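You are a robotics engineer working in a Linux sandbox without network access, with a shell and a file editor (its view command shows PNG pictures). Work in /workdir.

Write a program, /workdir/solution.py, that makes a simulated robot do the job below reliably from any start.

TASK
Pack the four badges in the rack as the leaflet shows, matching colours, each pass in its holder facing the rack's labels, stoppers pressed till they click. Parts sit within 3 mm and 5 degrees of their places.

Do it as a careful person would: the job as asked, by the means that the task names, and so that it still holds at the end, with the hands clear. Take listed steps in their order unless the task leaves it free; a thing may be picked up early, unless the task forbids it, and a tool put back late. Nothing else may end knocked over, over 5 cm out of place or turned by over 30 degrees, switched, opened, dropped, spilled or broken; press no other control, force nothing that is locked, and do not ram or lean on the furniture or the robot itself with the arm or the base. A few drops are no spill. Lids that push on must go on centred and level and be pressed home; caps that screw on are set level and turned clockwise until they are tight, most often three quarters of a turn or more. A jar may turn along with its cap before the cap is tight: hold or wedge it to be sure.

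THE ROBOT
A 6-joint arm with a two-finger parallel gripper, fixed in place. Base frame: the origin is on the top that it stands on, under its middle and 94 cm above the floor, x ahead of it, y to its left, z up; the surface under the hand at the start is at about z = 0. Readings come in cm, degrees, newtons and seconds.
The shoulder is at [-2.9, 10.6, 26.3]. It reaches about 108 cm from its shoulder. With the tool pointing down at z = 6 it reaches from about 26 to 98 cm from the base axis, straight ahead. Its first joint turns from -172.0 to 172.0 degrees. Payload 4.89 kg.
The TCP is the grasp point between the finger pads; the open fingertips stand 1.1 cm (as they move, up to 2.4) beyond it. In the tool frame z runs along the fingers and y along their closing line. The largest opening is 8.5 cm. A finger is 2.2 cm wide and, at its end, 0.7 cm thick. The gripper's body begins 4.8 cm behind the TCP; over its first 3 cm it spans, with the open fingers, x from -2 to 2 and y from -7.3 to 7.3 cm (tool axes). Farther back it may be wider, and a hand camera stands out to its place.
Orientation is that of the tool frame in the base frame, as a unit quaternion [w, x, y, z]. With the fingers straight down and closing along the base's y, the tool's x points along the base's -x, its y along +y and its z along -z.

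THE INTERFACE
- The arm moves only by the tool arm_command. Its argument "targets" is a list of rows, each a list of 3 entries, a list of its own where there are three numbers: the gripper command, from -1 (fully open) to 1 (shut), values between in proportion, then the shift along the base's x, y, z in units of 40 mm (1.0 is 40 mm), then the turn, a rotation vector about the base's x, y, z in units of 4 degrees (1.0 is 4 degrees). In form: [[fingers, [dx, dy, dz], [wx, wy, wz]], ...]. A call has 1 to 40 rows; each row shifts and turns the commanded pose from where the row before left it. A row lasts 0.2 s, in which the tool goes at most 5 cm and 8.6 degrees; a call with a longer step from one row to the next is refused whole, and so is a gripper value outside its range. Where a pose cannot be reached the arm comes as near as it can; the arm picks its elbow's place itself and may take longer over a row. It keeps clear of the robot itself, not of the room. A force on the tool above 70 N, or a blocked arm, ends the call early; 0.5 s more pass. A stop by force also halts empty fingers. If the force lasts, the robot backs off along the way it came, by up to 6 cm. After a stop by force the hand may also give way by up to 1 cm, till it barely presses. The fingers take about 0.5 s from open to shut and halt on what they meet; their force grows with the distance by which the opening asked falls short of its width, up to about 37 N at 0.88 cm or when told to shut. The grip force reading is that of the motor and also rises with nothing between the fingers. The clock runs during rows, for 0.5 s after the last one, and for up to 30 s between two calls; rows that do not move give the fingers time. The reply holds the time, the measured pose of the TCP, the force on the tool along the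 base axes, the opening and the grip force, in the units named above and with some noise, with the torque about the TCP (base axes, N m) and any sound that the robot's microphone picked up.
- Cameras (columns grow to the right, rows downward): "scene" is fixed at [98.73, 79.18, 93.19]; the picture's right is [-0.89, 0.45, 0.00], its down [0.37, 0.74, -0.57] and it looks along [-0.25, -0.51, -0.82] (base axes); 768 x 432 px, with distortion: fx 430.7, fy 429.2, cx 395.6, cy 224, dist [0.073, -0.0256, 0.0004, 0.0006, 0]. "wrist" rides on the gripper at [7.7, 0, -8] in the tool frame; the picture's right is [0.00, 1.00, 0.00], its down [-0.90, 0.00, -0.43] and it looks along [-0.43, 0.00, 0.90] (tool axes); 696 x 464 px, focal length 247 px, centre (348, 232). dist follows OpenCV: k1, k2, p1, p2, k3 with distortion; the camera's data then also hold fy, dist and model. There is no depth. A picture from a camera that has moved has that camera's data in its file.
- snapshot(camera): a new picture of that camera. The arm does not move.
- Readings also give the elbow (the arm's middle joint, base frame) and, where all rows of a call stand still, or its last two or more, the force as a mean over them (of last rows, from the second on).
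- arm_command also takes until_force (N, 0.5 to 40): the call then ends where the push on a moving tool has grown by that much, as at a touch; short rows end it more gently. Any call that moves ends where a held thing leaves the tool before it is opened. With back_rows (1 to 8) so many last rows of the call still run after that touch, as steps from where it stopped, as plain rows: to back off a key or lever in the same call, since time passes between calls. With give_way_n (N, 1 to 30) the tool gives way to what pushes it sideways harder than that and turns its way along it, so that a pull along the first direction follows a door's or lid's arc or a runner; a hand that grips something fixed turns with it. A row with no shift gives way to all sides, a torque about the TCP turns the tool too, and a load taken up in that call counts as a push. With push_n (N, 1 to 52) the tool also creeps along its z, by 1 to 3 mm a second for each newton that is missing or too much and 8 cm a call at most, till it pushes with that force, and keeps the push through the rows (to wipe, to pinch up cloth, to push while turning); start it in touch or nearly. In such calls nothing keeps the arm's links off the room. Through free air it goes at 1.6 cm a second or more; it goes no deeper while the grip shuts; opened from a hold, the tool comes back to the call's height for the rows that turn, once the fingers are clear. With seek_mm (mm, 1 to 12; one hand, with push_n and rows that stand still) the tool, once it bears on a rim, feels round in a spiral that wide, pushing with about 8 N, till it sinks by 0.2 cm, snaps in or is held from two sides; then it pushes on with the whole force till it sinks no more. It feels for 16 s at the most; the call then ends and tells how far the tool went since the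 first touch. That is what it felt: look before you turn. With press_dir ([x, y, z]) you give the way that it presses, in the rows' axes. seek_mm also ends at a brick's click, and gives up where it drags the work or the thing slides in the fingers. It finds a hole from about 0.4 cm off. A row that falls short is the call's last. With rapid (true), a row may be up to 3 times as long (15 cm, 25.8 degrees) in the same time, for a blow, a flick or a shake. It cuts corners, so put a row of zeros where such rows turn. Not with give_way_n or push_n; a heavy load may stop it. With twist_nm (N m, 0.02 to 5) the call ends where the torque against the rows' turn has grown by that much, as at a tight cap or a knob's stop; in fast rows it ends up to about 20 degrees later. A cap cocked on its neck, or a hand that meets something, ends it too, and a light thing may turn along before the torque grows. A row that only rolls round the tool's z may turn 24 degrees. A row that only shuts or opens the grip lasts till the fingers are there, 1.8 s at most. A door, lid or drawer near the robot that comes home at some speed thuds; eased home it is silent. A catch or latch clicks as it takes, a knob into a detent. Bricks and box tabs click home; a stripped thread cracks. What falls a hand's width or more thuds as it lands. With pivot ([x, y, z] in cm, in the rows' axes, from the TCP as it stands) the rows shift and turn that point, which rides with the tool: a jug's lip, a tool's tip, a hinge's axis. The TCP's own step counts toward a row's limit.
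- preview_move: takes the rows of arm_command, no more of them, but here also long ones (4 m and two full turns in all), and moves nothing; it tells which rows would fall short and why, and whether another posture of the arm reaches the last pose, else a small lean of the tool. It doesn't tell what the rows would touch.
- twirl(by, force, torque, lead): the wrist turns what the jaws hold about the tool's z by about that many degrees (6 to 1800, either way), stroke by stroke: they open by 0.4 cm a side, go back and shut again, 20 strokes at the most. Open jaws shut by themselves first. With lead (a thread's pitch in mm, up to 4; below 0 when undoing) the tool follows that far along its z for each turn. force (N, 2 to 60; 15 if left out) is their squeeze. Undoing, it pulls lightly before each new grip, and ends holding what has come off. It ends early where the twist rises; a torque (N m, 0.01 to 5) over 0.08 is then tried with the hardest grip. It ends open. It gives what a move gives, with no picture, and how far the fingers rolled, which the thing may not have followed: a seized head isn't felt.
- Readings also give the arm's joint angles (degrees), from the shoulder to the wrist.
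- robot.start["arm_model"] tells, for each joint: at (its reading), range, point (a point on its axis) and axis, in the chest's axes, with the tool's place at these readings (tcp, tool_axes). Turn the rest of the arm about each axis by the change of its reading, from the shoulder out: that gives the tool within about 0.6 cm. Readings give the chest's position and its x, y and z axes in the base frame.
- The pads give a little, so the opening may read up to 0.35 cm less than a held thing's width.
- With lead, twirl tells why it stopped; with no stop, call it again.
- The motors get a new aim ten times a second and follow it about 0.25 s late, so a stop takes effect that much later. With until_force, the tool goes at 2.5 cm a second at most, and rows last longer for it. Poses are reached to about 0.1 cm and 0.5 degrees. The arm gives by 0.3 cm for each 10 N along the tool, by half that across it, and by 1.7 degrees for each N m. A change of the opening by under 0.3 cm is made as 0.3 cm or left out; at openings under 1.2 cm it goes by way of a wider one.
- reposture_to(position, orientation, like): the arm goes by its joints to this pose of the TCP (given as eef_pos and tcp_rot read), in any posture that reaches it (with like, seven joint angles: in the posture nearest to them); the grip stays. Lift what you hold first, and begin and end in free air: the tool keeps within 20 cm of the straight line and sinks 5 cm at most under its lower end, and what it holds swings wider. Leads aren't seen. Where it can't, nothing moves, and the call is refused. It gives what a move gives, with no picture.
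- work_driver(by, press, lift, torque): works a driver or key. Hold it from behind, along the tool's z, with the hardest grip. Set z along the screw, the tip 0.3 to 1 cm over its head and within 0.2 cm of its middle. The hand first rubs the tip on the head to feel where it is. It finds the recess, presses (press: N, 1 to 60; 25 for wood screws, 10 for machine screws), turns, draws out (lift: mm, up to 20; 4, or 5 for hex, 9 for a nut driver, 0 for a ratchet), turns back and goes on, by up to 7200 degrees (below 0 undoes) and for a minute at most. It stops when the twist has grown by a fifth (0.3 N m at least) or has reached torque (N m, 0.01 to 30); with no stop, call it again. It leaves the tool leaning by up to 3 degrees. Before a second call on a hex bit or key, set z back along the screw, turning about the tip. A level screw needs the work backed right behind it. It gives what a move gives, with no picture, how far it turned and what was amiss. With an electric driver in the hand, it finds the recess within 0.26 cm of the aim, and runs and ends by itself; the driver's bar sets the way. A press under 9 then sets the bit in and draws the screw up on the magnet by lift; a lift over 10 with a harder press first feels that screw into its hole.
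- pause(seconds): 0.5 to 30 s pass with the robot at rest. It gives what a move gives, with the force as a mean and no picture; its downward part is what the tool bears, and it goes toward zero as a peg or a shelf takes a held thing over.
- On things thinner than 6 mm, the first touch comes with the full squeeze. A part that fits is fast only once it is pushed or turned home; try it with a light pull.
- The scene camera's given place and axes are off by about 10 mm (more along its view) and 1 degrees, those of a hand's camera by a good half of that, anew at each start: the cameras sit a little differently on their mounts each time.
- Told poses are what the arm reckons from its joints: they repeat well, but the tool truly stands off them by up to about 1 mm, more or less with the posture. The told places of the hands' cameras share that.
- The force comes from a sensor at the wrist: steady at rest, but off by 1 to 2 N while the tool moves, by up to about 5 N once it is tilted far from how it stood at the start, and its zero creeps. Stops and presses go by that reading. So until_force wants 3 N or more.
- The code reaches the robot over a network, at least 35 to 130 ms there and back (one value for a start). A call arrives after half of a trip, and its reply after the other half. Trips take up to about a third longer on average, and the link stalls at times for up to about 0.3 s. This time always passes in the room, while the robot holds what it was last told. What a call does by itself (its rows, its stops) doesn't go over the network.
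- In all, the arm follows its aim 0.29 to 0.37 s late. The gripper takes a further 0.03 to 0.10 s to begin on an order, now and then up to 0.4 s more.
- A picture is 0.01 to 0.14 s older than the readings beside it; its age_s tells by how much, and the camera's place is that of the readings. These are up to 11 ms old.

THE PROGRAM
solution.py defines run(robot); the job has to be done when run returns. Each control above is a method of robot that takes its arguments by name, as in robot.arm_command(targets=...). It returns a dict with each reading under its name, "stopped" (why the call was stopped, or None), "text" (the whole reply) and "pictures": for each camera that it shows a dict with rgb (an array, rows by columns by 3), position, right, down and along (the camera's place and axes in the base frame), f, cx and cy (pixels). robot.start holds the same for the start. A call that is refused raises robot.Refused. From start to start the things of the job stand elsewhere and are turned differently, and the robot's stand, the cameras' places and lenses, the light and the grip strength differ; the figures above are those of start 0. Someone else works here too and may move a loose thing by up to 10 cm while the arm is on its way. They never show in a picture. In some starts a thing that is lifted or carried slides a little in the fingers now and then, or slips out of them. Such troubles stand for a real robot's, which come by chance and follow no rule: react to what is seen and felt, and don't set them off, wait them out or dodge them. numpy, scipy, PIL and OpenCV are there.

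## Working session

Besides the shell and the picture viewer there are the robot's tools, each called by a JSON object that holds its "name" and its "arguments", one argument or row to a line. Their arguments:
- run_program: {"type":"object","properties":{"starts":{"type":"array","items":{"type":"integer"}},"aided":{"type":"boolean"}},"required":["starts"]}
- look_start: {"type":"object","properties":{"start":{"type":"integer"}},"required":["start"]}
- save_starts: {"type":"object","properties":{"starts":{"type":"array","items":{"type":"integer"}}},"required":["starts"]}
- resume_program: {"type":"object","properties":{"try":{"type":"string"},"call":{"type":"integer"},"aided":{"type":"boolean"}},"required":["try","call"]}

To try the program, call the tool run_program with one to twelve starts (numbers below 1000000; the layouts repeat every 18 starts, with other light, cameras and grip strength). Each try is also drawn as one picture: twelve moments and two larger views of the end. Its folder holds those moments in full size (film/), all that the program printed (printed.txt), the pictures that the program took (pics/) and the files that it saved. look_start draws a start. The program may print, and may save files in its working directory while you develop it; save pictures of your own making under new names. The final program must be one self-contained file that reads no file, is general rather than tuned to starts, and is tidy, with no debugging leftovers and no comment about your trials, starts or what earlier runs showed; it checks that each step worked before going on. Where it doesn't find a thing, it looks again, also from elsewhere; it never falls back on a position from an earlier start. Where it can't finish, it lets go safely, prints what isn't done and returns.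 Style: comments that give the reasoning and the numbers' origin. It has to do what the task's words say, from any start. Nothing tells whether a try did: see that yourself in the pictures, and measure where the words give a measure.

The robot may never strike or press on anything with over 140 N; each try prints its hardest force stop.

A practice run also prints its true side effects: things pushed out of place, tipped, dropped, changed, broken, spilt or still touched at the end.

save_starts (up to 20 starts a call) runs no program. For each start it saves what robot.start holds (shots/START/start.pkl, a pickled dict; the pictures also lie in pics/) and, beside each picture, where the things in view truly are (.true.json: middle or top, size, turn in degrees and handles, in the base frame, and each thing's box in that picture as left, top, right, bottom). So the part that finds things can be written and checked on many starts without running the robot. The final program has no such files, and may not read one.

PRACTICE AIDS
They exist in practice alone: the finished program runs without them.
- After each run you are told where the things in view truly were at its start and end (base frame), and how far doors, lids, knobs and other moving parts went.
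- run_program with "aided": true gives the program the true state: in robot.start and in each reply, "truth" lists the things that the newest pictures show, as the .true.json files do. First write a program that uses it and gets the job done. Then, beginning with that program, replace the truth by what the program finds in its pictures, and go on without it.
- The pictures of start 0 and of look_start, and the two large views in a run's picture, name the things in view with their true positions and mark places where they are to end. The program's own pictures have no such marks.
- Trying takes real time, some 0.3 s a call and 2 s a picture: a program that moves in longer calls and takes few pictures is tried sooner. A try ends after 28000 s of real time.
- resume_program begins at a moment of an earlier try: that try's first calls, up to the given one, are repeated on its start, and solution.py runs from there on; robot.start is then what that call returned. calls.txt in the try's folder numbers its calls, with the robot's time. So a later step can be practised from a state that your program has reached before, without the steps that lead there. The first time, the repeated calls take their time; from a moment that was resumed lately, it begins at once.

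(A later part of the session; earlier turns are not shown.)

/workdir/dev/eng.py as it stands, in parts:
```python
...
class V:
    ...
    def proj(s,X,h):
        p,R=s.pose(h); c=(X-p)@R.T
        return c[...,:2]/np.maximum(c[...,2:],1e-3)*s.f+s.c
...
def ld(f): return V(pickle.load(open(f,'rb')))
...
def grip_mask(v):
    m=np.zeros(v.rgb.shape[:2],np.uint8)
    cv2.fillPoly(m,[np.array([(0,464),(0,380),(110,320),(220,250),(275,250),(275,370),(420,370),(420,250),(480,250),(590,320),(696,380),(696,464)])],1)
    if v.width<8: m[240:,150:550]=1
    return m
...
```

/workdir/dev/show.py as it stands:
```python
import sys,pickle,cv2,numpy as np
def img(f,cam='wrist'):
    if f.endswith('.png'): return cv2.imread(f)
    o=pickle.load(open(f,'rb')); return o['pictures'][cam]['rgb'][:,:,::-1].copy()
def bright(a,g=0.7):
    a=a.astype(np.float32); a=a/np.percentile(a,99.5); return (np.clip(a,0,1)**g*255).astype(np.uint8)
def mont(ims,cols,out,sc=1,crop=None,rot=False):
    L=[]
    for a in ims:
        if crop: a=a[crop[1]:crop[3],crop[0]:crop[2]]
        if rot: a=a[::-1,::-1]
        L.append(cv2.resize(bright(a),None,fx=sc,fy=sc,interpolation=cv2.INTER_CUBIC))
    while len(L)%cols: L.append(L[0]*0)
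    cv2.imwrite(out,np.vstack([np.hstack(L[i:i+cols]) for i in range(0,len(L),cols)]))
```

{"name": "run_program", "arguments": {
  "starts": [9,10,11,12,13,14,15,16,17],
  "aided": true
}}

```text
start 9: the program ran to its end; ended at 21 s after 13 calls; force stops 0; side effects: none; picture: runs/013_start9/film.png
truly, at the start (base frame, cm): clear badge sleeve middle [58.1, -57.8, 6.8], turned 64.0 degrees; orange lanyard bundle middle [100.7, -2.1, 6.2], turned 63.0 degrees; visitor pass middle [87.0, -4.7, 5.3], turned 35.0 degrees; clear badge sleeve middle [62.8, -48.3, 6.8], turned 64.0 degrees; black lanyard bundle middle [108.2, -5.9, 6.2], turned 63.0 degrees; staff pass middle [83.5, 0.3, 5.3], turned 35.0 degrees; clear badge sleeve middle [51.3, -54.4, 6.8], turned 64.0 degrees; blue lanyard bundle middle [105.0, 6.5, 6.2], turned 63.0 degrees; contractor pass middle [80.7, -9.0, 5.3], turned 35.0 degrees; clear badge sleeve middle [56.0, -44.9, 6.8], turned 64.0 degrees; green lanyard bundle middle [112.5, 2.7, 6.2], turned 63.0 degrees; press pass middle [77.4, -4.3, 5.3], turned 35.0 degrees; sleeve stopper middle [75.6, 2.5, 0.9], turned -151.0 degrees; sleeve stopper middle [55.4, -22.2, 0.9], turned -83.0 degrees; sleeve stopper middle [47.0, -30.6, 0.9], turned -162.0 degrees; sleeve stopper middle [60.1, -10.1, 0.9], turned -22.0 degrees
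truly, at the end (base frame, cm): clear badge sleeve middle [58.1, -57.8, 6.8], turned 64.0 degrees; orange lanyard bundle middle [100.7, -2.1, 6.2], turned 63.0 degrees; visitor pass middle [87.0, -4.7, 5.3], turned 35.0 degrees; clear badge sleeve middle [62.8, -48.3, 6.8], turned 64.0 degrees; black lanyard bundle middle [108.2, -5.9, 6.2], turned 63.0 degrees; staff pass middle [83.5, 0.3, 5.3], turned 35.0 degrees; clear badge sleeve middle [51.3, -54.4, 6.8], turned 64.0 degrees; blue lanyard bundle middle [105.0, 6.5, 6.2], turned 63.0 degrees; contractor pass middle [80.7, -9.0, 5.3], turned 35.0 degrees; clear badge sleeve middle [56.0, -44.9, 6.8], turned 64.0 degrees; green lanyard bundle middle [112.5, 2.7, 6.2], turned 63.0 degrees; press pass middle [77.4, -4.3, 5.3], turned 35.0 degrees; sleeve stopper middle [75.6, 2.5, 0.9], turned -151.0 degrees; sleeve stopper middle [55.4, -22.2, 0.9], turned -83.0 degrees; sleeve stopper middle [47.0, -30.6, 0.9], turned -162.0 degrees; sleeve stopper middle [60.1, -10.1, 0.9], turned -22.0 degrees

start 10: the program ran to its end; ended at 21 s after 13 calls; force stops 0; side effects: none; picture: runs/013_start10/film.png
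truly, at the start (base frame, cm): clear badge sleeve middle [69.7, -20.6, 6.8], turned 85.0 degrees; orange lanyard bundle middle [69.2, 54.2, 6.2], turned 55.0 degrees; visitor pass middle [58.8, 37.6, 5.3], turned 126.0 degrees; clear badge sleeve middle [70.7, -10.0, 6.8], turned 85.0 degrees; black lanyard bundle middle [76.1, 49.4, 6.2], turned 55.0 degrees; staff pass middle [53.9, 34.1, 5.3], turned 126.0 degrees; clear badge sleeve middle [62.1, -19.8, 6.8], turned 85.0 degrees; blue lanyard bundle middle [74.7, 62.0, 6.2], turned 55.0 degrees; contractor pass middle [63.3, 31.4, 5.3], turned 126.0 degrees; clear badge sleeve middle [63.1, -9.3, 6.8], turned 85.0 degrees; green lanyard bundle middle [81.6, 57.2, 6.2], turned 55.0 degrees; press pass middle [58.6, 28.1, 5.3], turned 126.0 degrees; sleeve stopper middle [58.3, 17.2, 0.9], turned 161.0 degrees; sleeve stopper middle [71.0, 15.1, 0.9], turned -171.0 degrees; sleeve stopper middle [54.2, -1.2, 0.9], turned -114.0 degrees; sleeve stopper middle [64.8, 1.7, 0.9], turned 129.0 degrees
truly, at the end (base frame, cm): clear badge sleeve middle [69.7, -20.6, 6.8], turned 85.0 degrees; orange lanyard bundle middle [69.2, 54.2, 6.2], turned 55.0 degrees; visitor pass middle [58.8, 37.6, 5.3], turned 126.0 degrees; clear badge sleeve middle [70.7, -10.0, 6.8], turned 85.0 degrees; black lanyard bundle middle [76.1, 49.4, 6.2], turned 55.0 degrees; staff pass middle [53.9, 34.1, 5.3], turned 126.0 degrees; clear badge sleeve middle [62.1, -19.8, 6.8], turned 85.0 degrees; blue lanyard bundle middle [74.7, 62.0, 6.2], turned 55.0 degrees; contractor pass middle [63.3, 31.4, 5.3], turned 126.0 degrees; clear badge sleeve middle [63.1, -9.3, 6.8], turned 85.0 degrees; green lanyard bundle middle [81.6, 57.2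, 6.2], turned 55.0 degrees; press pass middle [58.6, 28.1, 5.3], turned 126.0 degrees; sleeve stopper middle [58.3, 17.2, 0.9], turned 161.0 degrees; sleeve stopper middle [71.0, 15.1, 0.9], turned -171.0 degrees; sleeve stopper middle [54.2, -1.2, 0.9], turned -114.0 degrees; sleeve stopper middle [64.8, 1.7, 0.9], turned 129.0 degrees

start 11: the program ran to its end; ended at 21 s after 13 calls; force stops 0; side effects: none; picture: runs/013_start11/film.png
truly, at the start (base frame, cm): clear badge sleeve middle [47.0, -78.1, 6.8], turned 83.0 degrees; orange lanyard bundle middle [88.0, -11.7, 6.2], turned 14.0 degrees; visitor pass middle [82.3, -26.9, 5.3], turned 44.0 degrees; clear badge sleeve middle [48.2, -67.5, 6.8], turned 83.0 degrees; black lanyard bundle middle [90.0, -19.9, 6.2], turned 14.0 degrees; staff pass middle [78.1, -22.6, 5.3], turned 44.0 degrees; clear badge sleeve middle [39.4, -77.1, 6.8], turned 83.0 degrees; blue lanyard bundle middle [97.3, -9.4, 6.2], turned 14.0 degrees; contractor pass middle [76.9, -32.3, 5.3], turned 44.0 degrees; clear badge sleeve middle [40.7, -66.6, 6.8], turned 83.0 degrees; green lanyard bundle middle [99.4, -17.6, 6.2], turned 14.0 degrees; press pass middle [72.9, -28.1, 5.3], turned 44.0 degrees; sleeve stopper middle [67.7, -19.3, 0.9], turned -88.0 degrees; sleeve stopper middle [63.0, -31.5, 0.9], turned -54.0 degrees; sleeve stopper middle [57.5, -36.5, 0.9], turned -31.0 degrees; sleeve stopper middle [51.7, -47.7, 0.9], turned 120.0 degrees
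truly, at the end (base frame, cm): clear badge sleeve middle [47.0, -78.1, 6.8], turned 83.0 degrees; orange lanyard bundle middle [88.0, -11.7, 6.2], turned 14.0 degrees; visitor pass middle [82.3, -26.9, 5.3], turned 44.0 degrees; clear badge sleeve middle [48.2, -67.5, 6.8], turned 83.0 degrees; black lanyard bundle middle [90.0, -19.9, 6.2], turned 14.0 degrees; staff pass middle [78.1, -22.6, 5.3], turned 44.0 degrees; clear badge sleeve middle [39.4, -77.1, 6.8], turned 83.0 degrees; blue lanyard bundle middle [97.3, -9.4, 6.2], turned 14.0 degrees; contractor pass middle [76.9, -32.3, 5.3], turned 44.0 degrees; clear badge sleeve middle [40.7, -66.6, 6.8], turned 83.0 degrees; green lanyard bundle middle [99.4, -17.6, 6.2], turned 14.0 degrees; press pass middle [72.9, -28.1, 5.3], turned 44.0 degrees; sleeve stopper middle [67.7, -19.3, 0.9], turned -88.0 degrees; sleeve stopper middle [63.0, -31.5, 0.9], turned -54.0 degrees; sleeve stopper middle [57.5, -36.5, 0.9], turned -31.0 degrees; sleeve stopper middle [51.7, -47.7, 0.9], turned 120.0 degrees

start 12: the program ran to its end; ended at 20 s after 13 calls; force stops 0; side effects: none; picture: runs/013_start12/film.png
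truly, at the start (base frame, cm): clear badge sleeve middle [46.9, -1.6, 6.8], turned 83.0 degrees; orange lanyard bundle middle [41.0, 73.2, 6.2], turned 118.0 degrees; visitor pass middle [26.6, 61.5, 5.3], turned 99.0 degrees; clear badge sleeve middle [48.2, 8.9, 6.8], turned 83.0 degrees; black lanyard bundle middle [48.4, 77.2, 6.2], turned 118.0 degrees; staff pass middle [20.6, 60.6, 5.3], turned 99.0 degrees; clear badge sleeve middle [39.4, -0.7, 6.8], turned 83.0 degrees; blue lanyard bundle middle [36.4, 81.7, 6.2], turned 118.0 degrees; contractor pass middle [27.7, 54.0, 5.3], turned 99.0 degrees; clear badge sleeve middle [40.6, 9.8, 6.8], turned 83.0 degrees; green lanyard bundle middle [43.8, 85.7, 6.2], turned 118.0 degrees; press pass middle [22.0, 53.1, 5.3], turned 99.0 degrees; sleeve stopper middle [28.2, 41.1, 0.9], turned 153.0 degrees; sleeve stopper middle [28.5, 32.4, 0.9], turned -18.0 degrees; sleeve stopper middle [22.2, 12.4, 0.9], turned 31.0 degrees; sleeve stopper middle [12.1, 43.8, 0.9], turned 40.0 degrees
truly, at the end (base frame, cm): clear badge sleeve middle [46.9, -1.6, 6.8], turned 83.0 degrees; orange lanyard bundle middle [41.0, 73.2, 6.2], turned 118.0 degrees; visitor pass middle [26.6, 61.5, 5.3], turned 99.0 degrees; clear badge sleeve middle [48.2, 8.9, 6.8], turned 83.0 degrees; black lanyard bundle middle [48.4, 77.2, 6.2], turned 118.0 degrees; staff pass middle [20.6, 60.6, 5.3], turned 99.0 degrees; clear badge sleeve middle [39.4, -0.7, 6.8], turned 83.0 degrees; blue lanyard bundle middle [36.4, 81.7, 6.2], turned 118.0 degrees; contractor pass middle [27.7, 54.0, 5.3], turned 99.0 degrees; clear badge sleeve middle [40.6, 9.8, 6.8], turned 83.0 degrees; green lanyard bundle middle [43.8, 85.7, 6.2], turned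 118.0 degrees; press pass middle [22.0, 53.1, 5.3], turned 99.0 degrees; sleeve stopper middle [28.2, 41.1, 0.9], turned 153.0 degrees; sleeve stopper middle [28.5, 32.4, 0.9], turned -18.0 degrees; sleeve stopper middle [22.2, 12.4, 0.9], turned 31.0 degrees; sleeve stopper middle [12.1, 43.8, 0.9], turned 40.0 degrees

start 13: the program ran to its end; ended at 22 s after 13 calls; force stops 0; side effects: none; picture: runs/013_start13/film.png
truly, at the start (base frame, cm): clear badge sleeve middle [70.5, -12.7, 6.8], turned 74.0 degrees; orange lanyard bundle middle [74.7, 60.3, 6.2], turned 82.0 degrees; visitor pass middle [77.0, 40.5, 5.3], turned 72.0 degrees; clear badge sleeve middle [73.4, -2.5, 6.8], turned 74.0 degrees; black lanyard bundle middle [83.1, 59.1, 6.2], turned 82.0 degrees; staff pass middle [71.3, 42.3, 5.3], turned 72.0 degrees; clear badge sleeve middle [63.2, -10.7, 6.8], turned 74.0 degrees; blue lanyard bundle middle [76.1, 69.8, 6.2], turned 82.0 degrees; contractor pass middle [74.7, 33.3, 5.3], turned 72.0 degrees; clear badge sleeve middle [66.1, -0.5, 6.8], turned 74.0 degrees; green lanyard bundle middle [84.4, 68.6, 6.2], turned 82.0 degrees; press pass middle [69.3, 35.0, 5.3], turned 72.0 degrees; sleeve stopper middle [59.2, 39.7, 0.9], turned 4.0 degrees; sleeve stopper middle [94.6, -5.3, 0.9], turned -93.0 degrees; sleeve stopper middle [72.7, 20.3, 0.9], turned 13.0 degrees; sleeve stopper middle [60.1, 10.9, 0.9], turned -90.0 degrees
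truly, at the end (base frame, cm): clear badge sleeve middle [70.5, -12.7, 6.8], turned 74.0 degrees; orange lanyard bundle middle [74.7, 60.3, 6.2], turned 82.0 degrees; visitor pass middle [77.0, 40.5, 5.3], turned 72.0 degrees; clear badge sleeve middle [73.4, -2.5, 6.8], turned 74.0 degrees; black lanyard bundle middle [83.1, 59.1, 6.2], turned 82.0 degrees; staff pass middle [71.3, 42.3, 5.3], turned 72.0 degrees; clear badge sleeve middle [63.2, -10.7, 6.8], turned 74.0 degrees; blue lanyard bundle middle [76.1, 69.8, 6.2], turned 82.0 degrees; contractor pass middle [74.7, 33.3, 5.3], turned 72.0 degrees; clear badge sleeve middle [66.1, -0.5, 6.8], turned 74.0 degrees; green lanyard bundle middle [84.4, 68.6, 6.2], turned 82.0 degrees; press pass middle [69.3, 35.0, 5.3], turned 72.0 degrees; sleeve stopper middle [59.2, 39.7, 0.9], turned 4.0 degrees; sleeve stopper middle [94.6, -5.3, 0.9], turned -93.0 degrees; sleeve stopper middle [72.7, 20.3, 0.9], turned 13.0 degrees; sleeve stopper middle [60.1, 10.9, 0.9], turned -90.0 degrees

start 14: the program ran to its end; ended at 19 s after 13 calls; force stops 0; side effects: none; picture: runs/013_start14/film.png
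truly, at the start (base frame, cm): clear badge sleeve middle [93.0, 7.1, 6.8], turned 134.0 degrees; orange lanyard bundle middle [28.3, 48.5, 6.2], turned 98.0 degrees; visitor pass middle [49.6, 38.0, 5.3], turned 120.0 degrees; clear badge sleeve middle [85.6, 14.7, 6.8], turned 134.0 degrees; black lanyard bundle middle [36.6, 49.6, 6.2], turned 98.0 degrees; staff pass middle [44.5, 34.9, 5.3], turned 120.0 degrees; clear badge sleeve middle [87.5, 1.8, 6.8], turned 134.0 degrees; blue lanyard bundle middle [26.9, 58.0, 6.2], turned 98.0 degrees; contractor pass middle [53.5, 31.4, 5.3], turned 120.0 degrees; clear badge sleeve middle [80.1, 9.4, 6.8], turned 134.0 degrees; green lanyard bundle middle [35.2, 59.2, 6.2], turned 98.0 degrees; press pass middle [48.5, 28.5, 5.3], turned 120.0 degrees; sleeve stopper middle [102.3, 19.9, 0.9], turned 169.0 degrees; sleeve stopper middle [71.5, 18.6, 0.9], turned 174.0 degrees; sleeve stopper middle [65.0, 26.4, 0.9], turned 132.0 degrees; sleeve stopper middle [74.2, 0.1, 0.9], turned -38.0 degrees
truly, at the end (base frame, cm): clear badge sleeve middle [93.0, 7.1, 6.8], turned 134.0 degrees; orange lanyard bundle middle [28.3, 48.5, 6.2], turned 98.0 degrees; visitor pass middle [49.6, 38.0, 5.3], turned 120.0 degrees; clear badge sleeve middle [85.6, 14.7, 6.8], turned 134.0 degrees; black lanyard bundle middle [36.6, 49.6, 6.2], turned 98.0 degrees; staff pass middle [44.5, 34.9, 5.3], turned 120.0 degrees; clear badge sleeve middle [87.5, 1.8, 6.8], turned 134.0 degrees; blue lanyard bundle middle [26.9, 58.0, 6.2], turned 98.0 degrees; contractor pass middle [53.5, 31.4, 5.3], turned 120.0 degrees; clear badge sleeve middle [80.1, 9.4, 6.8], turned 134.0 degrees; green lanyard bundle middle [35.2, 59.2, 6.2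], turned 98.0 degrees; press pass middle [48.5, 28.5, 5.3], turned 120.0 degrees; sleeve stopper middle [102.3, 19.9, 0.9], turned 169.0 degrees; sleeve stopper middle [71.5, 18.6, 0.9], turned 174.0 degrees; sleeve stopper middle [65.0, 26.4, 0.9], turned 132.0 degrees; sleeve stopper middle [74.3, 0.2, 0.9], turned -40.0 degrees

start 15: the program ran to its end; ended at 21 s after 13 calls; force stops 0; side effects: none; picture: runs/013_start15/film.png
truly, at the start (base frame, cm): clear badge sleeve middle [62.8, -23.4, 6.8], turned 70.0 degrees; orange lanyard bundle middle [66.1, 52.3, 6.2], turned 73.0 degrees; visitor pass middle [59.2, 38.7, 5.3], turned 77.0 degrees; clear badge sleeve middle [66.5, -13.4, 6.8], turned 70.0 degrees; black lanyard bundle middle [74.1, 49.8, 6.2], turned 73.0 degrees; staff pass middle [53.3, 40.1, 5.3], turned 77.0 degrees; clear badge sleeve middle [55.7, -20.7, 6.8], turned 70.0 degrees; blue lanyard bundle middle [69.0, 61.4, 6.2], turned 73.0 degrees; contractor pass middle [57.4, 31.3, 5.3], turned 77.0 degrees; clear badge sleeve middle [59.4, -10.8, 6.8], turned 70.0 degrees; green lanyard bundle middle [77.0, 58.9, 6.2], turned 73.0 degrees; press pass middle [51.8, 32.6, 5.3], turned 77.0 degrees; sleeve stopper middle [89.5, -4.6, 0.9], turned 176.0 degrees; sleeve stopper middle [49.9, 16.7, 0.9], turned 101.0 degrees; sleeve stopper middle [64.1, 19.0, 0.9], turned -180.0 degrees; sleeve stopper middle [64.7, 2.4, 0.9], turned -159.0 degrees
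truly, at the end (base frame, cm): clear badge sleeve middle [62.8, -23.4, 6.8], turned 70.0 degrees; orange lanyard bundle middle [66.1, 52.3, 6.2], turned 73.0 degrees; visitor pass middle [59.2, 38.7, 5.3], turned 77.0 degrees; clear badge sleeve middle [66.5, -13.4, 6.8], turned 70.0 degrees; black lanyard bundle middle [74.1, 49.8, 6.2], turned 73.0 degrees; staff pass middle [53.3, 40.1, 5.3], turned 77.0 degrees; clear badge sleeve middle [55.7, -20.7, 6.8], turned 70.0 degrees; blue lanyard bundle middle [69.0, 61.4, 6.2], turned 73.0 degrees; contractor pass middle [57.4, 31.3, 5.3], turned 77.0 degrees; clear badge sleeve middle [59.4, -10.8, 6.8], turned 70.0 degrees; green lanyard bundle middle [77.0, 58.9, 6.2], turned 73.0 degrees; press pass middle [51.8, 32.6, 5.3], turned 77.0 degrees; sleeve stopper middle [89.5, -4.6, 0.9], turned 176.0 degrees; sleeve stopper middle [49.9, 16.7, 0.9], turned 101.0 degrees; sleeve stopper middle [64.1, 19.0, 0.9], turned -180.0 degrees; sleeve stopper middle [64.7, 2.4, 0.9], turned -159.0 degrees

start 16: the program ran to its end; ended at 20 s after 13 calls; force stops 0; side effects: none; picture: runs/013_start16/film.png
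truly, at the start (base frame, cm): clear badge sleeve middle [82.6, -22.5, 6.8], turned 77.0 degrees; orange lanyard bundle middle [77.3, 51.3, 6.2], turned 86.0 degrees; visitor pass middle [72.6, 32.4, 5.3], turned 93.0 degrees; clear badge sleeve middle [85.0, -12.2, 6.8], turned 77.0 degrees; black lanyard bundle middle [85.7, 50.7, 6.2], turned 86.0 degrees; staff pass middle [66.6, 32.1, 5.3], turned 93.0 degrees; clear badge sleeve middle [75.2, -20.7, 6.8], turned 77.0 degrees; blue lanyard bundle middle [77.9, 60.8, 6.2], turned 86.0 degrees; contractor pass middle [72.9, 24.8, 5.3], turned 93.0 degrees; clear badge sleeve middle [77.6, -10.4, 6.8], turned 77.0 degrees; green lanyard bundle middle [86.3, 60.3, 6.2], turned 86.0 degrees; press pass middle [67.2, 24.5, 5.3], turned 93.0 degrees; sleeve stopper middle [64.4, 13.0, 0.9], turned 30.0 degrees; sleeve stopper middle [66.0, -3.0, 0.9], turned 90.0 degrees; sleeve stopper middle [64.2, -17.8, 0.9], turned 159.0 degrees; sleeve stopper middle [74.8, 10.8, 0.9], turned -170.0 degrees
truly, at the end (base frame, cm): clear badge sleeve middle [82.6, -22.5, 6.8], turned 77.0 degrees; orange lanyard bundle middle [77.3, 51.3, 6.2], turned 86.0 degrees; visitor pass middle [72.6, 32.4, 5.3], turned 93.0 degrees; clear badge sleeve middle [85.0, -12.2, 6.8], turned 77.0 degrees; black lanyard bundle middle [85.7, 50.7, 6.2], turned 86.0 degrees; staff pass middle [66.6, 32.1, 5.3], turned 93.0 degrees; clear badge sleeve middle [75.2, -20.7, 6.8], turned 77.0 degrees; blue lanyard bundle middle [77.9, 60.8, 6.2], turned 86.0 degrees; contractor pass middle [72.9, 24.8, 5.3], turned 93.0 degrees; clear badge sleeve middle [77.6, -10.4, 6.8], turned 77.0 degrees; green lanyard bundle middle [86.3, 60.3, 6.2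], turned 86.0 degrees; press pass middle [67.2, 24.5, 5.3], turned 93.0 degrees; sleeve stopper middle [64.4, 13.0, 0.9], turned 30.0 degrees; sleeve stopper middle [66.0, -3.0, 0.9], turned 90.0 degrees; sleeve stopper middle [64.2, -17.8, 0.9], turned 159.0 degrees; sleeve stopper middle [74.8, 10.8, 0.9], turned -170.0 degrees

start 17: the program ran to its end; ended at 21 s after 13 calls; force stops 0; side effects: none; picture: runs/013_start17/film.png
truly, at the start (base frame, cm): clear badge sleeve middle [73.7, -18.3, 6.8], turned 87.0 degrees; orange lanyard bundle middle [72.0, 54.4, 6.2], turned 120.0 degrees; visitor pass middle [70.3, 41.7, 5.3], turned 81.0 degrees; clear badge sleeve middle [74.3, -7.7, 6.8], turned 87.0 degrees; black lanyard bundle middle [79.3, 58.6, 6.2], turned 120.0 degrees; staff pass middle [64.4, 42.7, 5.3], turned 81.0 degrees; clear badge sleeve middle [66.1, -17.9, 6.8], turned 87.0 degrees; blue lanyard bundle middle [67.3, 62.8, 6.2], turned 120.0 degrees; contractor pass middle [69.1, 34.2, 5.3], turned 81.0 degrees; clear badge sleeve middle [66.7, -7.3, 6.8], turned 87.0 degrees; green lanyard bundle middle [74.5, 66.9, 6.2], turned 120.0 degrees; press pass middle [63.5, 35.2, 5.3], turned 81.0 degrees; sleeve stopper middle [62.5, 4.3, 0.9], turned 68.0 degrees; sleeve stopper middle [48.2, 5.7, 0.9], turned 119.0 degrees; sleeve stopper middle [61.8, 24.1, 0.9], turned 6.0 degrees; sleeve stopper middle [70.7, 15.3, 0.9], turned 19.0 degrees
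truly, at the end (base frame, cm): clear badge sleeve middle [73.7, -18.3, 6.8], turned 87.0 degrees; orange lanyard bundle middle [72.0, 54.4, 6.2], turned 120.0 degrees; visitor pass middle [70.3, 41.7, 5.3], turned 81.0 degrees; clear badge sleeve middle [74.3, -7.7, 6.8], turned 87.0 degrees; black lanyard bundle middle [79.3, 58.6, 6.2], turned 120.0 degrees; staff pass middle [64.4, 42.7, 5.3], turned 81.0 degrees; clear badge sleeve middle [66.1, -17.9, 6.8], turned 87.0 degrees; blue lanyard bundle middle [67.3, 62.8, 6.2], turned 120.0 degrees; contractor pass middle [69.1, 34.2, 5.3], turned 81.0 degrees; clear badge sleeve middle [66.7, -7.3, 6.8], turned 87.0 degrees; green lanyard bundle middle [74.5, 66.9, 6.2], turned 120.0 degrees; press pass middle [63.5, 35.2, 5.3], turned 81.0 degrees; sleeve stopper middle [62.5, 4.3, 0.9], turned 68.0 degrees; sleeve stopper middle [48.2, 5.7, 0.9], turned 119.0 degrees; sleeve stopper middle [61.8, 24.1, 0.9], turned 6.0 degrees; sleeve stopper middle [70.7, 15.3, 0.9], turned 19.0 degrees
```

```bash
cd /workdir; mkdir -p data; for s in $(seq 0 17); do d=$(ls -d runs/01[23]_start$s); mkdir -p data/s$s; cp $d/*.pkl data/s$s/; done; python -c "
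import sys,glob; sys.path.insert(0,'dev')
from show import *
mont([img(f'data/s{s}/w{k}.pkl') for s,ks in ((9,(1,2,3)),(12,(2,3,4)),(4,(0,1,2))) for k in ks],3,'v/a.png',0.95)
"
```

```text
(no output)
```

View /workdir/v/a.png

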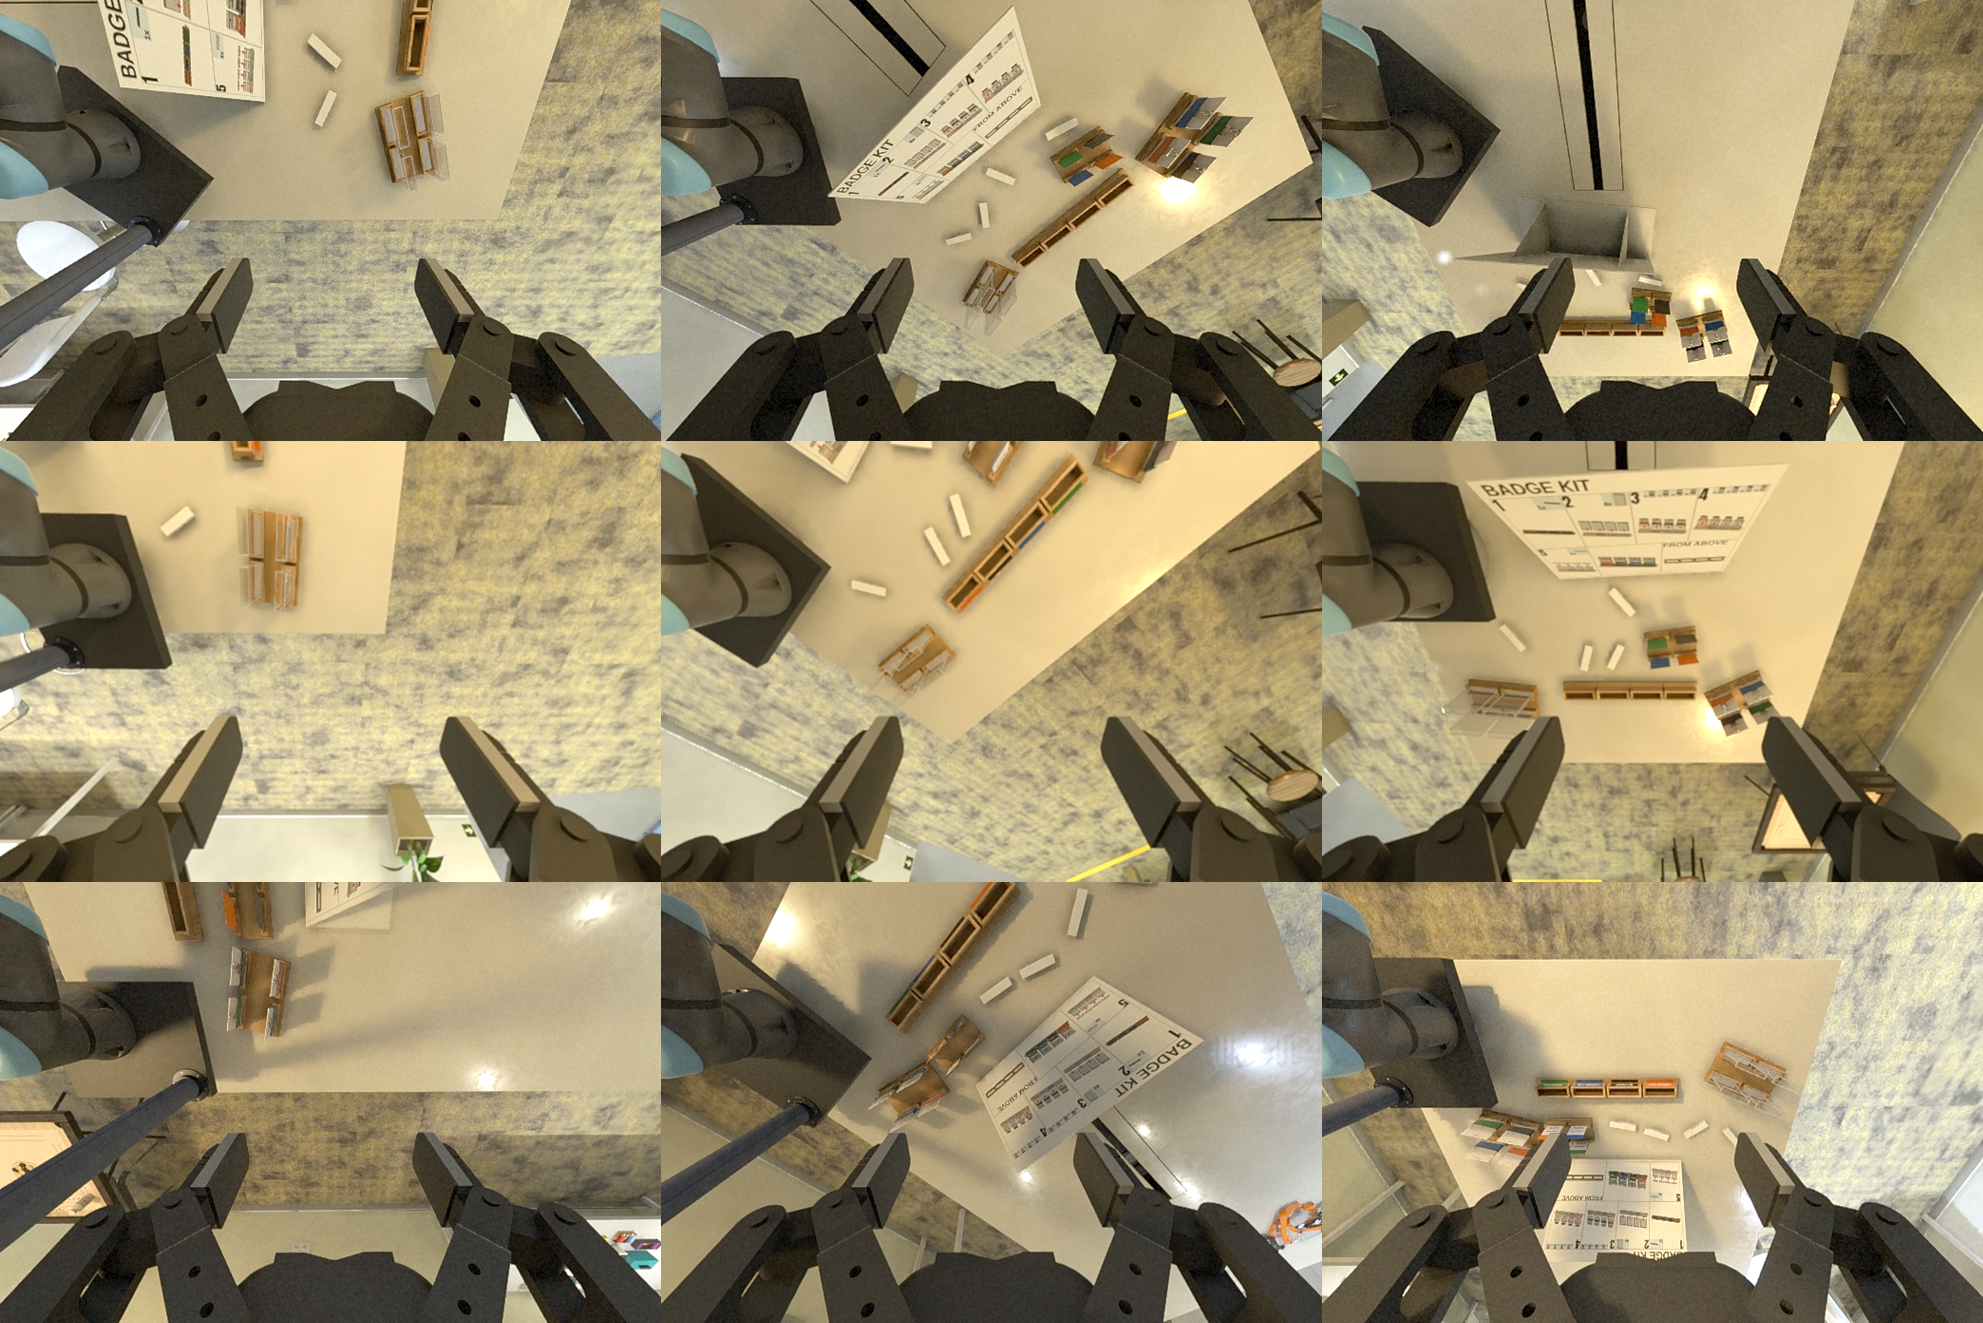

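```bash
cd /workdir; cat > dev/m1.py <<'E'
import sys; sys.path.insert(0,'dev')
from eng import *
from show import *
h=np.zeros(6); res=0.5
xs=np.arange(-20,125,res); ys=np.arange(-100,100,res)
G=np.stack(np.meshgrid(xs,ys,indexing='ij'),-1); G=np.concatenate([G,np.full(G.shape[:2]+(1,),1.5)],-1)
out=[]
for s in range(18):
    best=np.full(G.shape[:2],1e9); M=np.zeros(G.shape[:2]+(3,),np.float32)
    for k in range(5):
        v=ld(f'data/s{s}/w{k}.pkl'); uv=v.proj(G,h).astype(np.float32)
        im=cv2.remap(v.rgb.astype(np.float32),uv[...,0],uv[...,1],cv2.INTER_LINEAR)
        ok=cv2.remap(1-cv2.dilate(grip_mask(v),np.ones((25,25))),uv[...,0],uv[...,1],cv2.INTER_NEAREST)>0
        d=np.where(ok,np.linalg.norm(G-v.p0,axis=-1),1e9); m=d<best; M[m]=im[m]; best[m]=d[m]
    L=np.log(cv2.GaussianBlur(M,(0,0),0.8)+8); rg=L[...,0]-L[...,1]; gb=L[...,1]-L[...,2]
    ok=best<1e8; w=rg-np.median(rg[ok]); w2=gb-np.median(gb[ok])
    vis=np.clip(np.dstack([w*0,w2*300,w*800]),0,255).astype(np.uint8)
    out.append(vis[::-1,::-1])
cv2.imwrite('v/a.png',np.vstack([np.hstack(out[i:i+5]+[out[0]*0]*(5-len(out[i:i+5]))) for i in range(0,18,5)]))
E
python dev/m1.py
```

```text
(no output)
```

View /workdir/v/a.png

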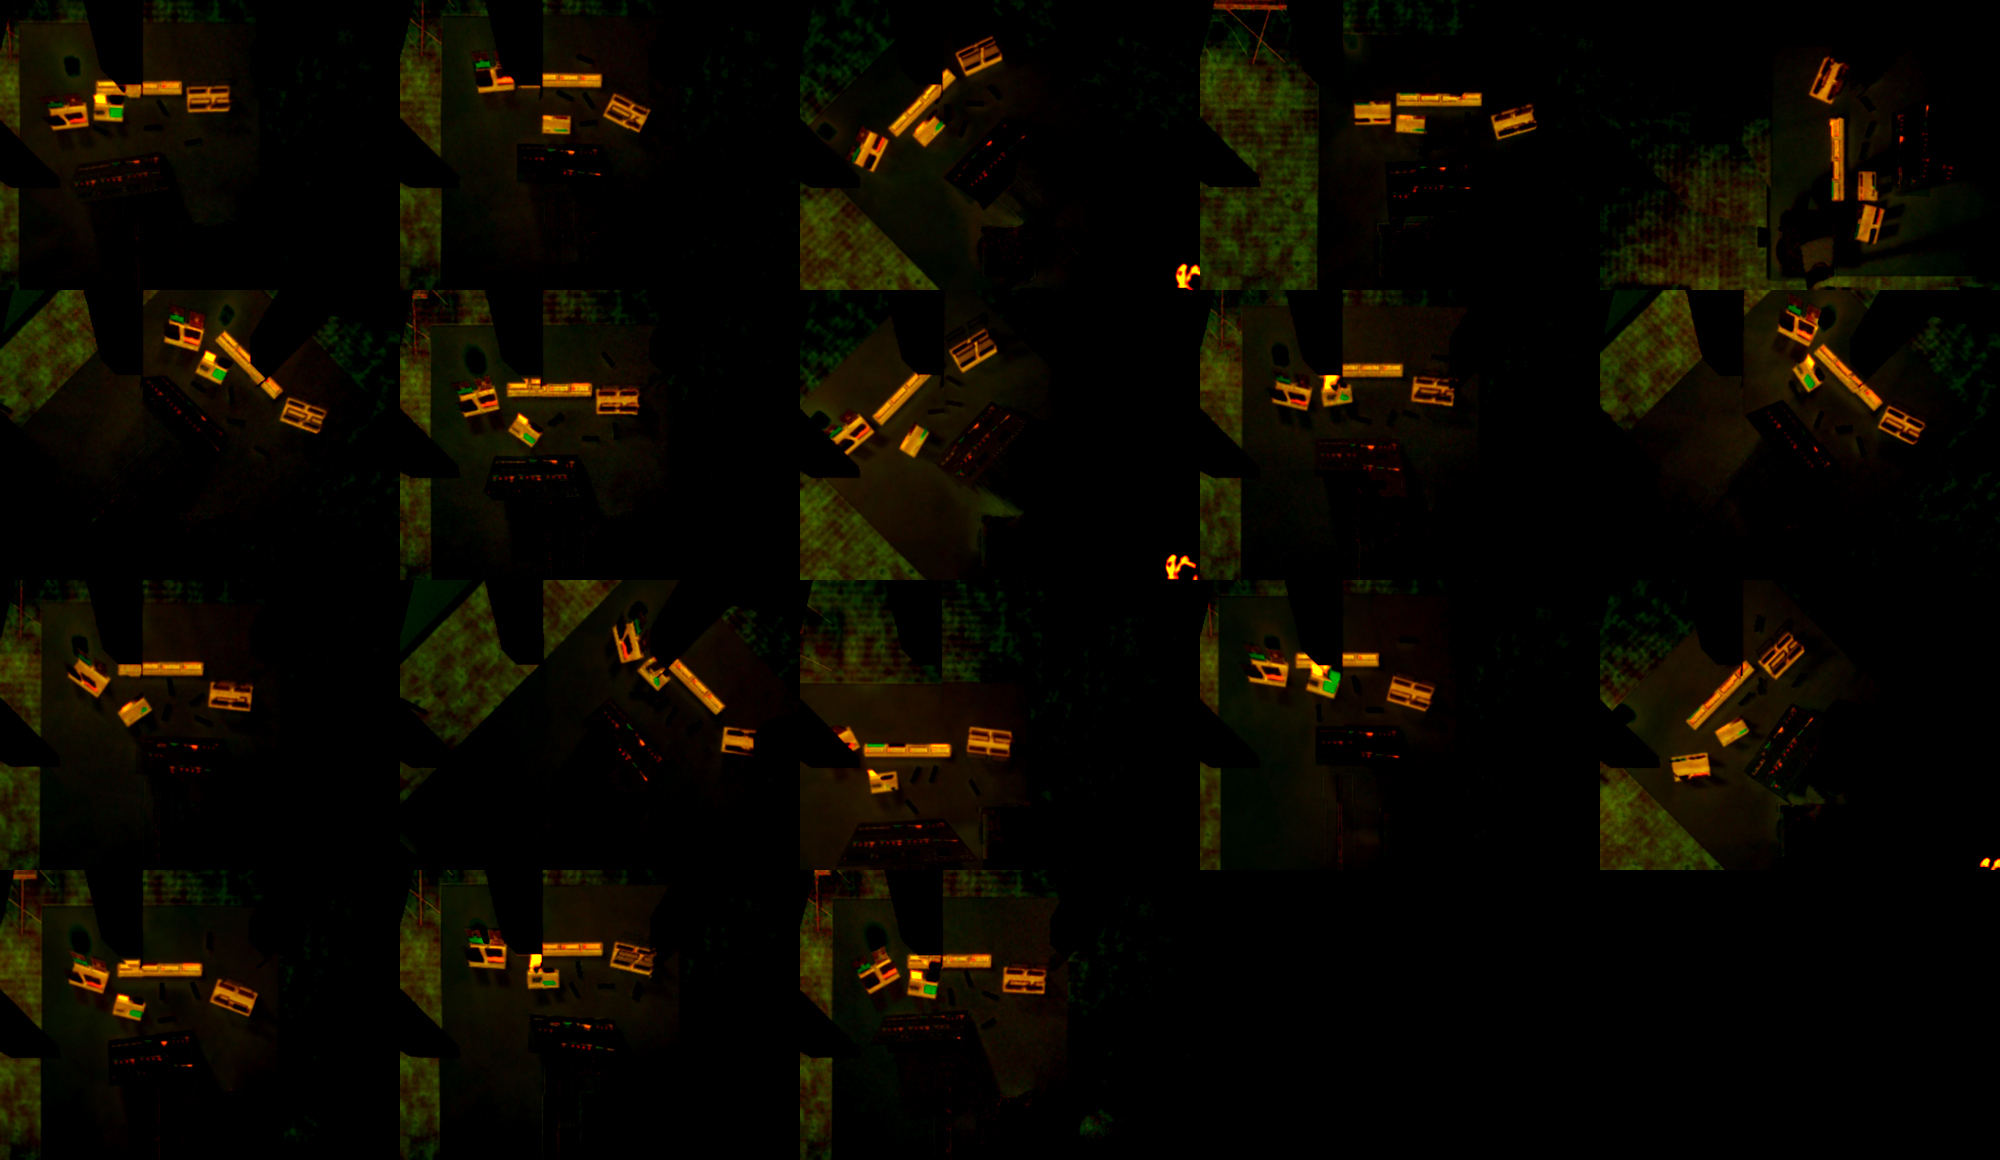

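```bash
cd /workdir; cat dev/t5.py dev/t6.py dev/t3.py | cut -c1-260; ls runs/006_start4
```

```text
from eng import *
import sys
d4='../runs/004_start4/'; d5='../runs/005_start4/'
h0=dict(hx=-.51,hy=-.172,hz=-.775,ha=.283,hb=-.639,hc=-.135)
def pocket(cx,cy,x,S,B):
    a,b,z=x['ol'],x['ow'],x['oz']; il,iw=x['il'],x['iw']
    S+=rect(cx,cy,a,b,z)+rect(cx,cy,il,iw,x['iz'])
    for lo,hi in [((-a,-b,0),(a,-iw,x['iz'])),((-a,iw,0),(a,b,x['iz'])),((-a,-b,0),(-il,b,x['iz'])),((il,-b,0),(a,b,x['iz']))]: B.append((np.add(lo,(cx,cy,0)),np.add(hi,(cx,cy,0))))
def rack(x):
    S=rect(0,0,x['bl'],x['bw'],x['bz'])+rect(0,0,x['bl'],x['bw'],0); B=[((-x['bl'],-x['bw'],-1),(x['bl'],x['bw'],x['bz']))]
    for k in range(4):
        c=(k-1.5)*x['pitch']; pocket(c,0,x,S,B)
        S+=rect(c,(x['l0']+x['l1'])/2,x['ll'],(x['l1']-x['l0'])/2,x['lz'])
        S+=[((c-x['fl'],x['ow'],z),(c+x['fl'],x['ow'],z)) for z in (x['f0'],x['f1'])]+[((c+s*x['fl'],x['ow'],x['f0']),(c+s*x['fl'],x['ow'],x['f1'])) for s in (-1,1)]
    return S,B,(rz(x['a']),np.array([x['x'],x['y'],0])),H(x)
if __name__=='__main__':
  VS=[ld(d5+f'r{i}.pkl') for i in range(13)]+[ld(d4+f'{i}.pkl') for i in 'rack0 rack1 rack2 stop1 pass1'.split()]+[ld(d5+f'h{i}.pkl') for i in (4,5,6,7)]
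  x=dict(h0,x=44.957,y=-19.878,a=0,bl=21,bw=3.1,bz=1.,pitch=10.4,ol=4.9,ow=1.74,oz=4,il=4.25,iw=1.1,iz=3.75,ll=4,l0=1.9,l1=3.0,lz=1.,fl=4,f0=1.4,f1=3.6)
  x=fit(VS,rack,x,'bl bw bz ll l0 l1 lz fl f0 f1'.split(),reaches=(5,4,4,3,3))
  x=fit(VS,rack,x,[k for k in x if k!='hz'],reaches=(3,2,2,2))
  cv2.imwrite('../v/a.png',np.vstack([overlay(VS[14],rack,x,3.5,(100,180,616,300)),overlay(VS[-1],rack,x,3.5,(180,70,696,300))]))
from eng import *
from t5 import pocket
d4='../runs/004_start4/'; d5='../runs/005_start4/'
h0=dict(hx=-.517,hy=-.179,hz=-.79,ha=.259,hb=-.655,hc=-.139)
def stand(x):
    S=rect(0,0,x['bl'],x['bw'],x['bz']); B=[((-x['bl'],-x['bw'],-1),(x['bl'],x['bw'],x['bz']))]
    for sx in (-1,1):
      for sy in (-1,1):
        cx,cy=sx*x['px'],sy*x['py']; pocket(cx,cy,x,S,B)
        for (a,b,z0,z1) in x['occ']: B.append(((cx-a,cy-b,z0),(cx+a,cy+b,z1)))
    return S,B,(rz(x['a']),np.array([x['x'],x['y'],0])),H(x)
out=[]
VS=[ld(d4+f'{i}.pkl') for i in 'sl0 sl1 sl2'.split()]+[ld(d5+f'r{i}.pkl') for i in (0,2,7,8)]
x=dict(h0,x=85.8,y=-15.8,a=-23,bl=10.6,bw=6,bz=1.,px=5.3,py=3.8,ol=4.85,ow=1.7,oz=3,il=4.3,iw=1.15,iz=3,occ=[])
x=fit(VS,stand,x,'x y a bl bw ol ow oz'.split(),reaches=(5,5,4,4,3))
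x['iz']=x['oz']
x=fit(VS,stand,x,'x y a bl bw ol ow oz il iw iz px py'.split(),reaches=(3,3,2,2))
out+=[overlay(VS[1],stand,x,3,(160,120,460,340)),overlay(VS[2],stand,x,3,(260,120,560,340))]
VS=[ld(d4+f'{i}.pkl') for i in 'b0 b1 b2 b3 b4 b5'.split()]+[ld(d5+f'h{i}.pkl') for i in range(8)]
x=dict(h0,x=12.1,y=-35.1,a=-14.4,bl=9.6,bw=5.6,bz=1.,px=4.8,py=4.2,ol=4.1,ow=.8,oz=2.4,il=3.6,iw=.3,iz=2.4,occ=[(3.5,.2,0,11.4),(3.7,.65,3,7)])
x=fit(VS,stand,x,'x y a bl bw ol ow oz'.split(),reaches=(6,5,4,4,3))
x['iz']=x['oz']
x=fit(VS,stand,x,'x y a bl bw ol ow oz il iw iz px py'.split(),reaches=(3,3,2,2))
out+=[overlay(VS[2],stand,x,3,(130,60,430,280)),overlay(VS[3],stand,x,3,(260,80,560,300))]
VS=[ld(d4+f'{i}.pkl') for i in 'b0 b1 b4 b5 pass0 pass1 rack0 rack2'.split()]+[ld(d5+f'r{i}.pkl') for i in (0,1,3,4,6,7,10,11)]
x=dict(h0,x=31.5,y=-35,a=0,bl=7.6,bw=4.3,bz=1.,px=3.8,py=3.,ol=3.3,ow=.6,oz=2.5,il=2.8,iw=.1,iz=2.5,occ=[(2.7,.2,0,9.6)])
x=fit(VS,stand,x,'x y a bl bw ol ow oz'.split(),reaches=(6,5,4,4,3))
x['iz']=x['oz']
x=fit(VS,stand,x,'x y a bl bw ol ow oz il iw iz px py'.split(),reaches=(3,3,2,2))
out+=[overlay(VS[5],stand,x,3,(160,30,460,250)),overlay(VS[1],stand,x,3,(396,100,696,320))]
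cv2.imwrite('../v/a.png',np.vstack([np.hstack(out[i:i+2]) for i in (0,2,4)]))
from eng import *
d4='../runs/004_start4/'; d5='../runs/005_start4/'
h0=dict(hx=-.51,hy=-.172,hz=-.8,ha=.283,hb=-.639,hc=-.135)
VS=[ld(d4+f'{i}.pkl') for i in 'b0 b1 b3 b4'.split()]+[ld(d5+f'h{i}.pkl') for i in range(8)]
for v in VS: v.width=8.5
def holder(x):
    a,z,t=x['w'],11.4,x['t']; rz_,rw,rt=x['rz'],x['rw'],x['rt']
    S=[((-a,-t,z),(a,-t,z)),((-a,0,z),(a,0,z))]
    for s in (-1,1):
        S+=[((s*a,-t,z),(s*a,0,z)),((s*a,0,z),(s*a,0,rz_)),((s*a,-t,z),(s*a,-t,rz_-1))]
    B=[((-a,-t,1),(a,0,z))]
    if x.get('rails'):
      for s in (-1,1):
        S+=[((s*rw,0,rz_),(s*a,0,rz_)),((s*rw,rt,rz_),(s*a,rt,rz_)),((s*rw,rt,rz_),(s*rw,rt,rz_-2)),((s*rw,0,rz_),(s*rw,rt,rz_)),((s*a,rt,rz_),(s*a,rt,rz_-2))]
        B+=[((min(s*rw,s*a),0,1),(max(s*rw,s*a),rt,rz_))]
    return S,B,(rz(x['a'])@rv([np.radians(x['lean']),0,0]),np.array([x['x'],x['y'],0])),H(x)
x=dict(h0,x=17.73,y=-32.3,a=-14.5,lean=0,w=3.5,t=.16,rz=8.6,rw=2.8,rt=.2)
x=fit(VS,holder,x,['x','y','a','w','hz'],reaches=(6,6,4,4,3))
x=fit(VS,holder,x,['x','y','a','w','hz','t','lean'],reaches=(4,3,3,2))
x['rails']=1
x=fit(VS,holder,x,['rz'],reaches=(8,6,4))
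x=fit(VS,holder,x,['x','y','a','w','hz','t','lean','rz','rw','rt'],reaches=(4,3,3,2))
cv2.imwrite('../v/a.png',np.vstack([overlay(VS[5],holder,x,4,(190,160,520,300)),overlay(VS[7],holder,x,4,(40,100,370+0,240)),overlay(VS[10],holder,x,4,(200,20,530,160))]))
calls.txt
film
film.png
g-0.5.pkl
g0.4.pkl
g0.6.pkl
g0.7.pkl
g0.8.pkl
g0.pkl
g1.pkl
pics
printed.txt
solution.py
```

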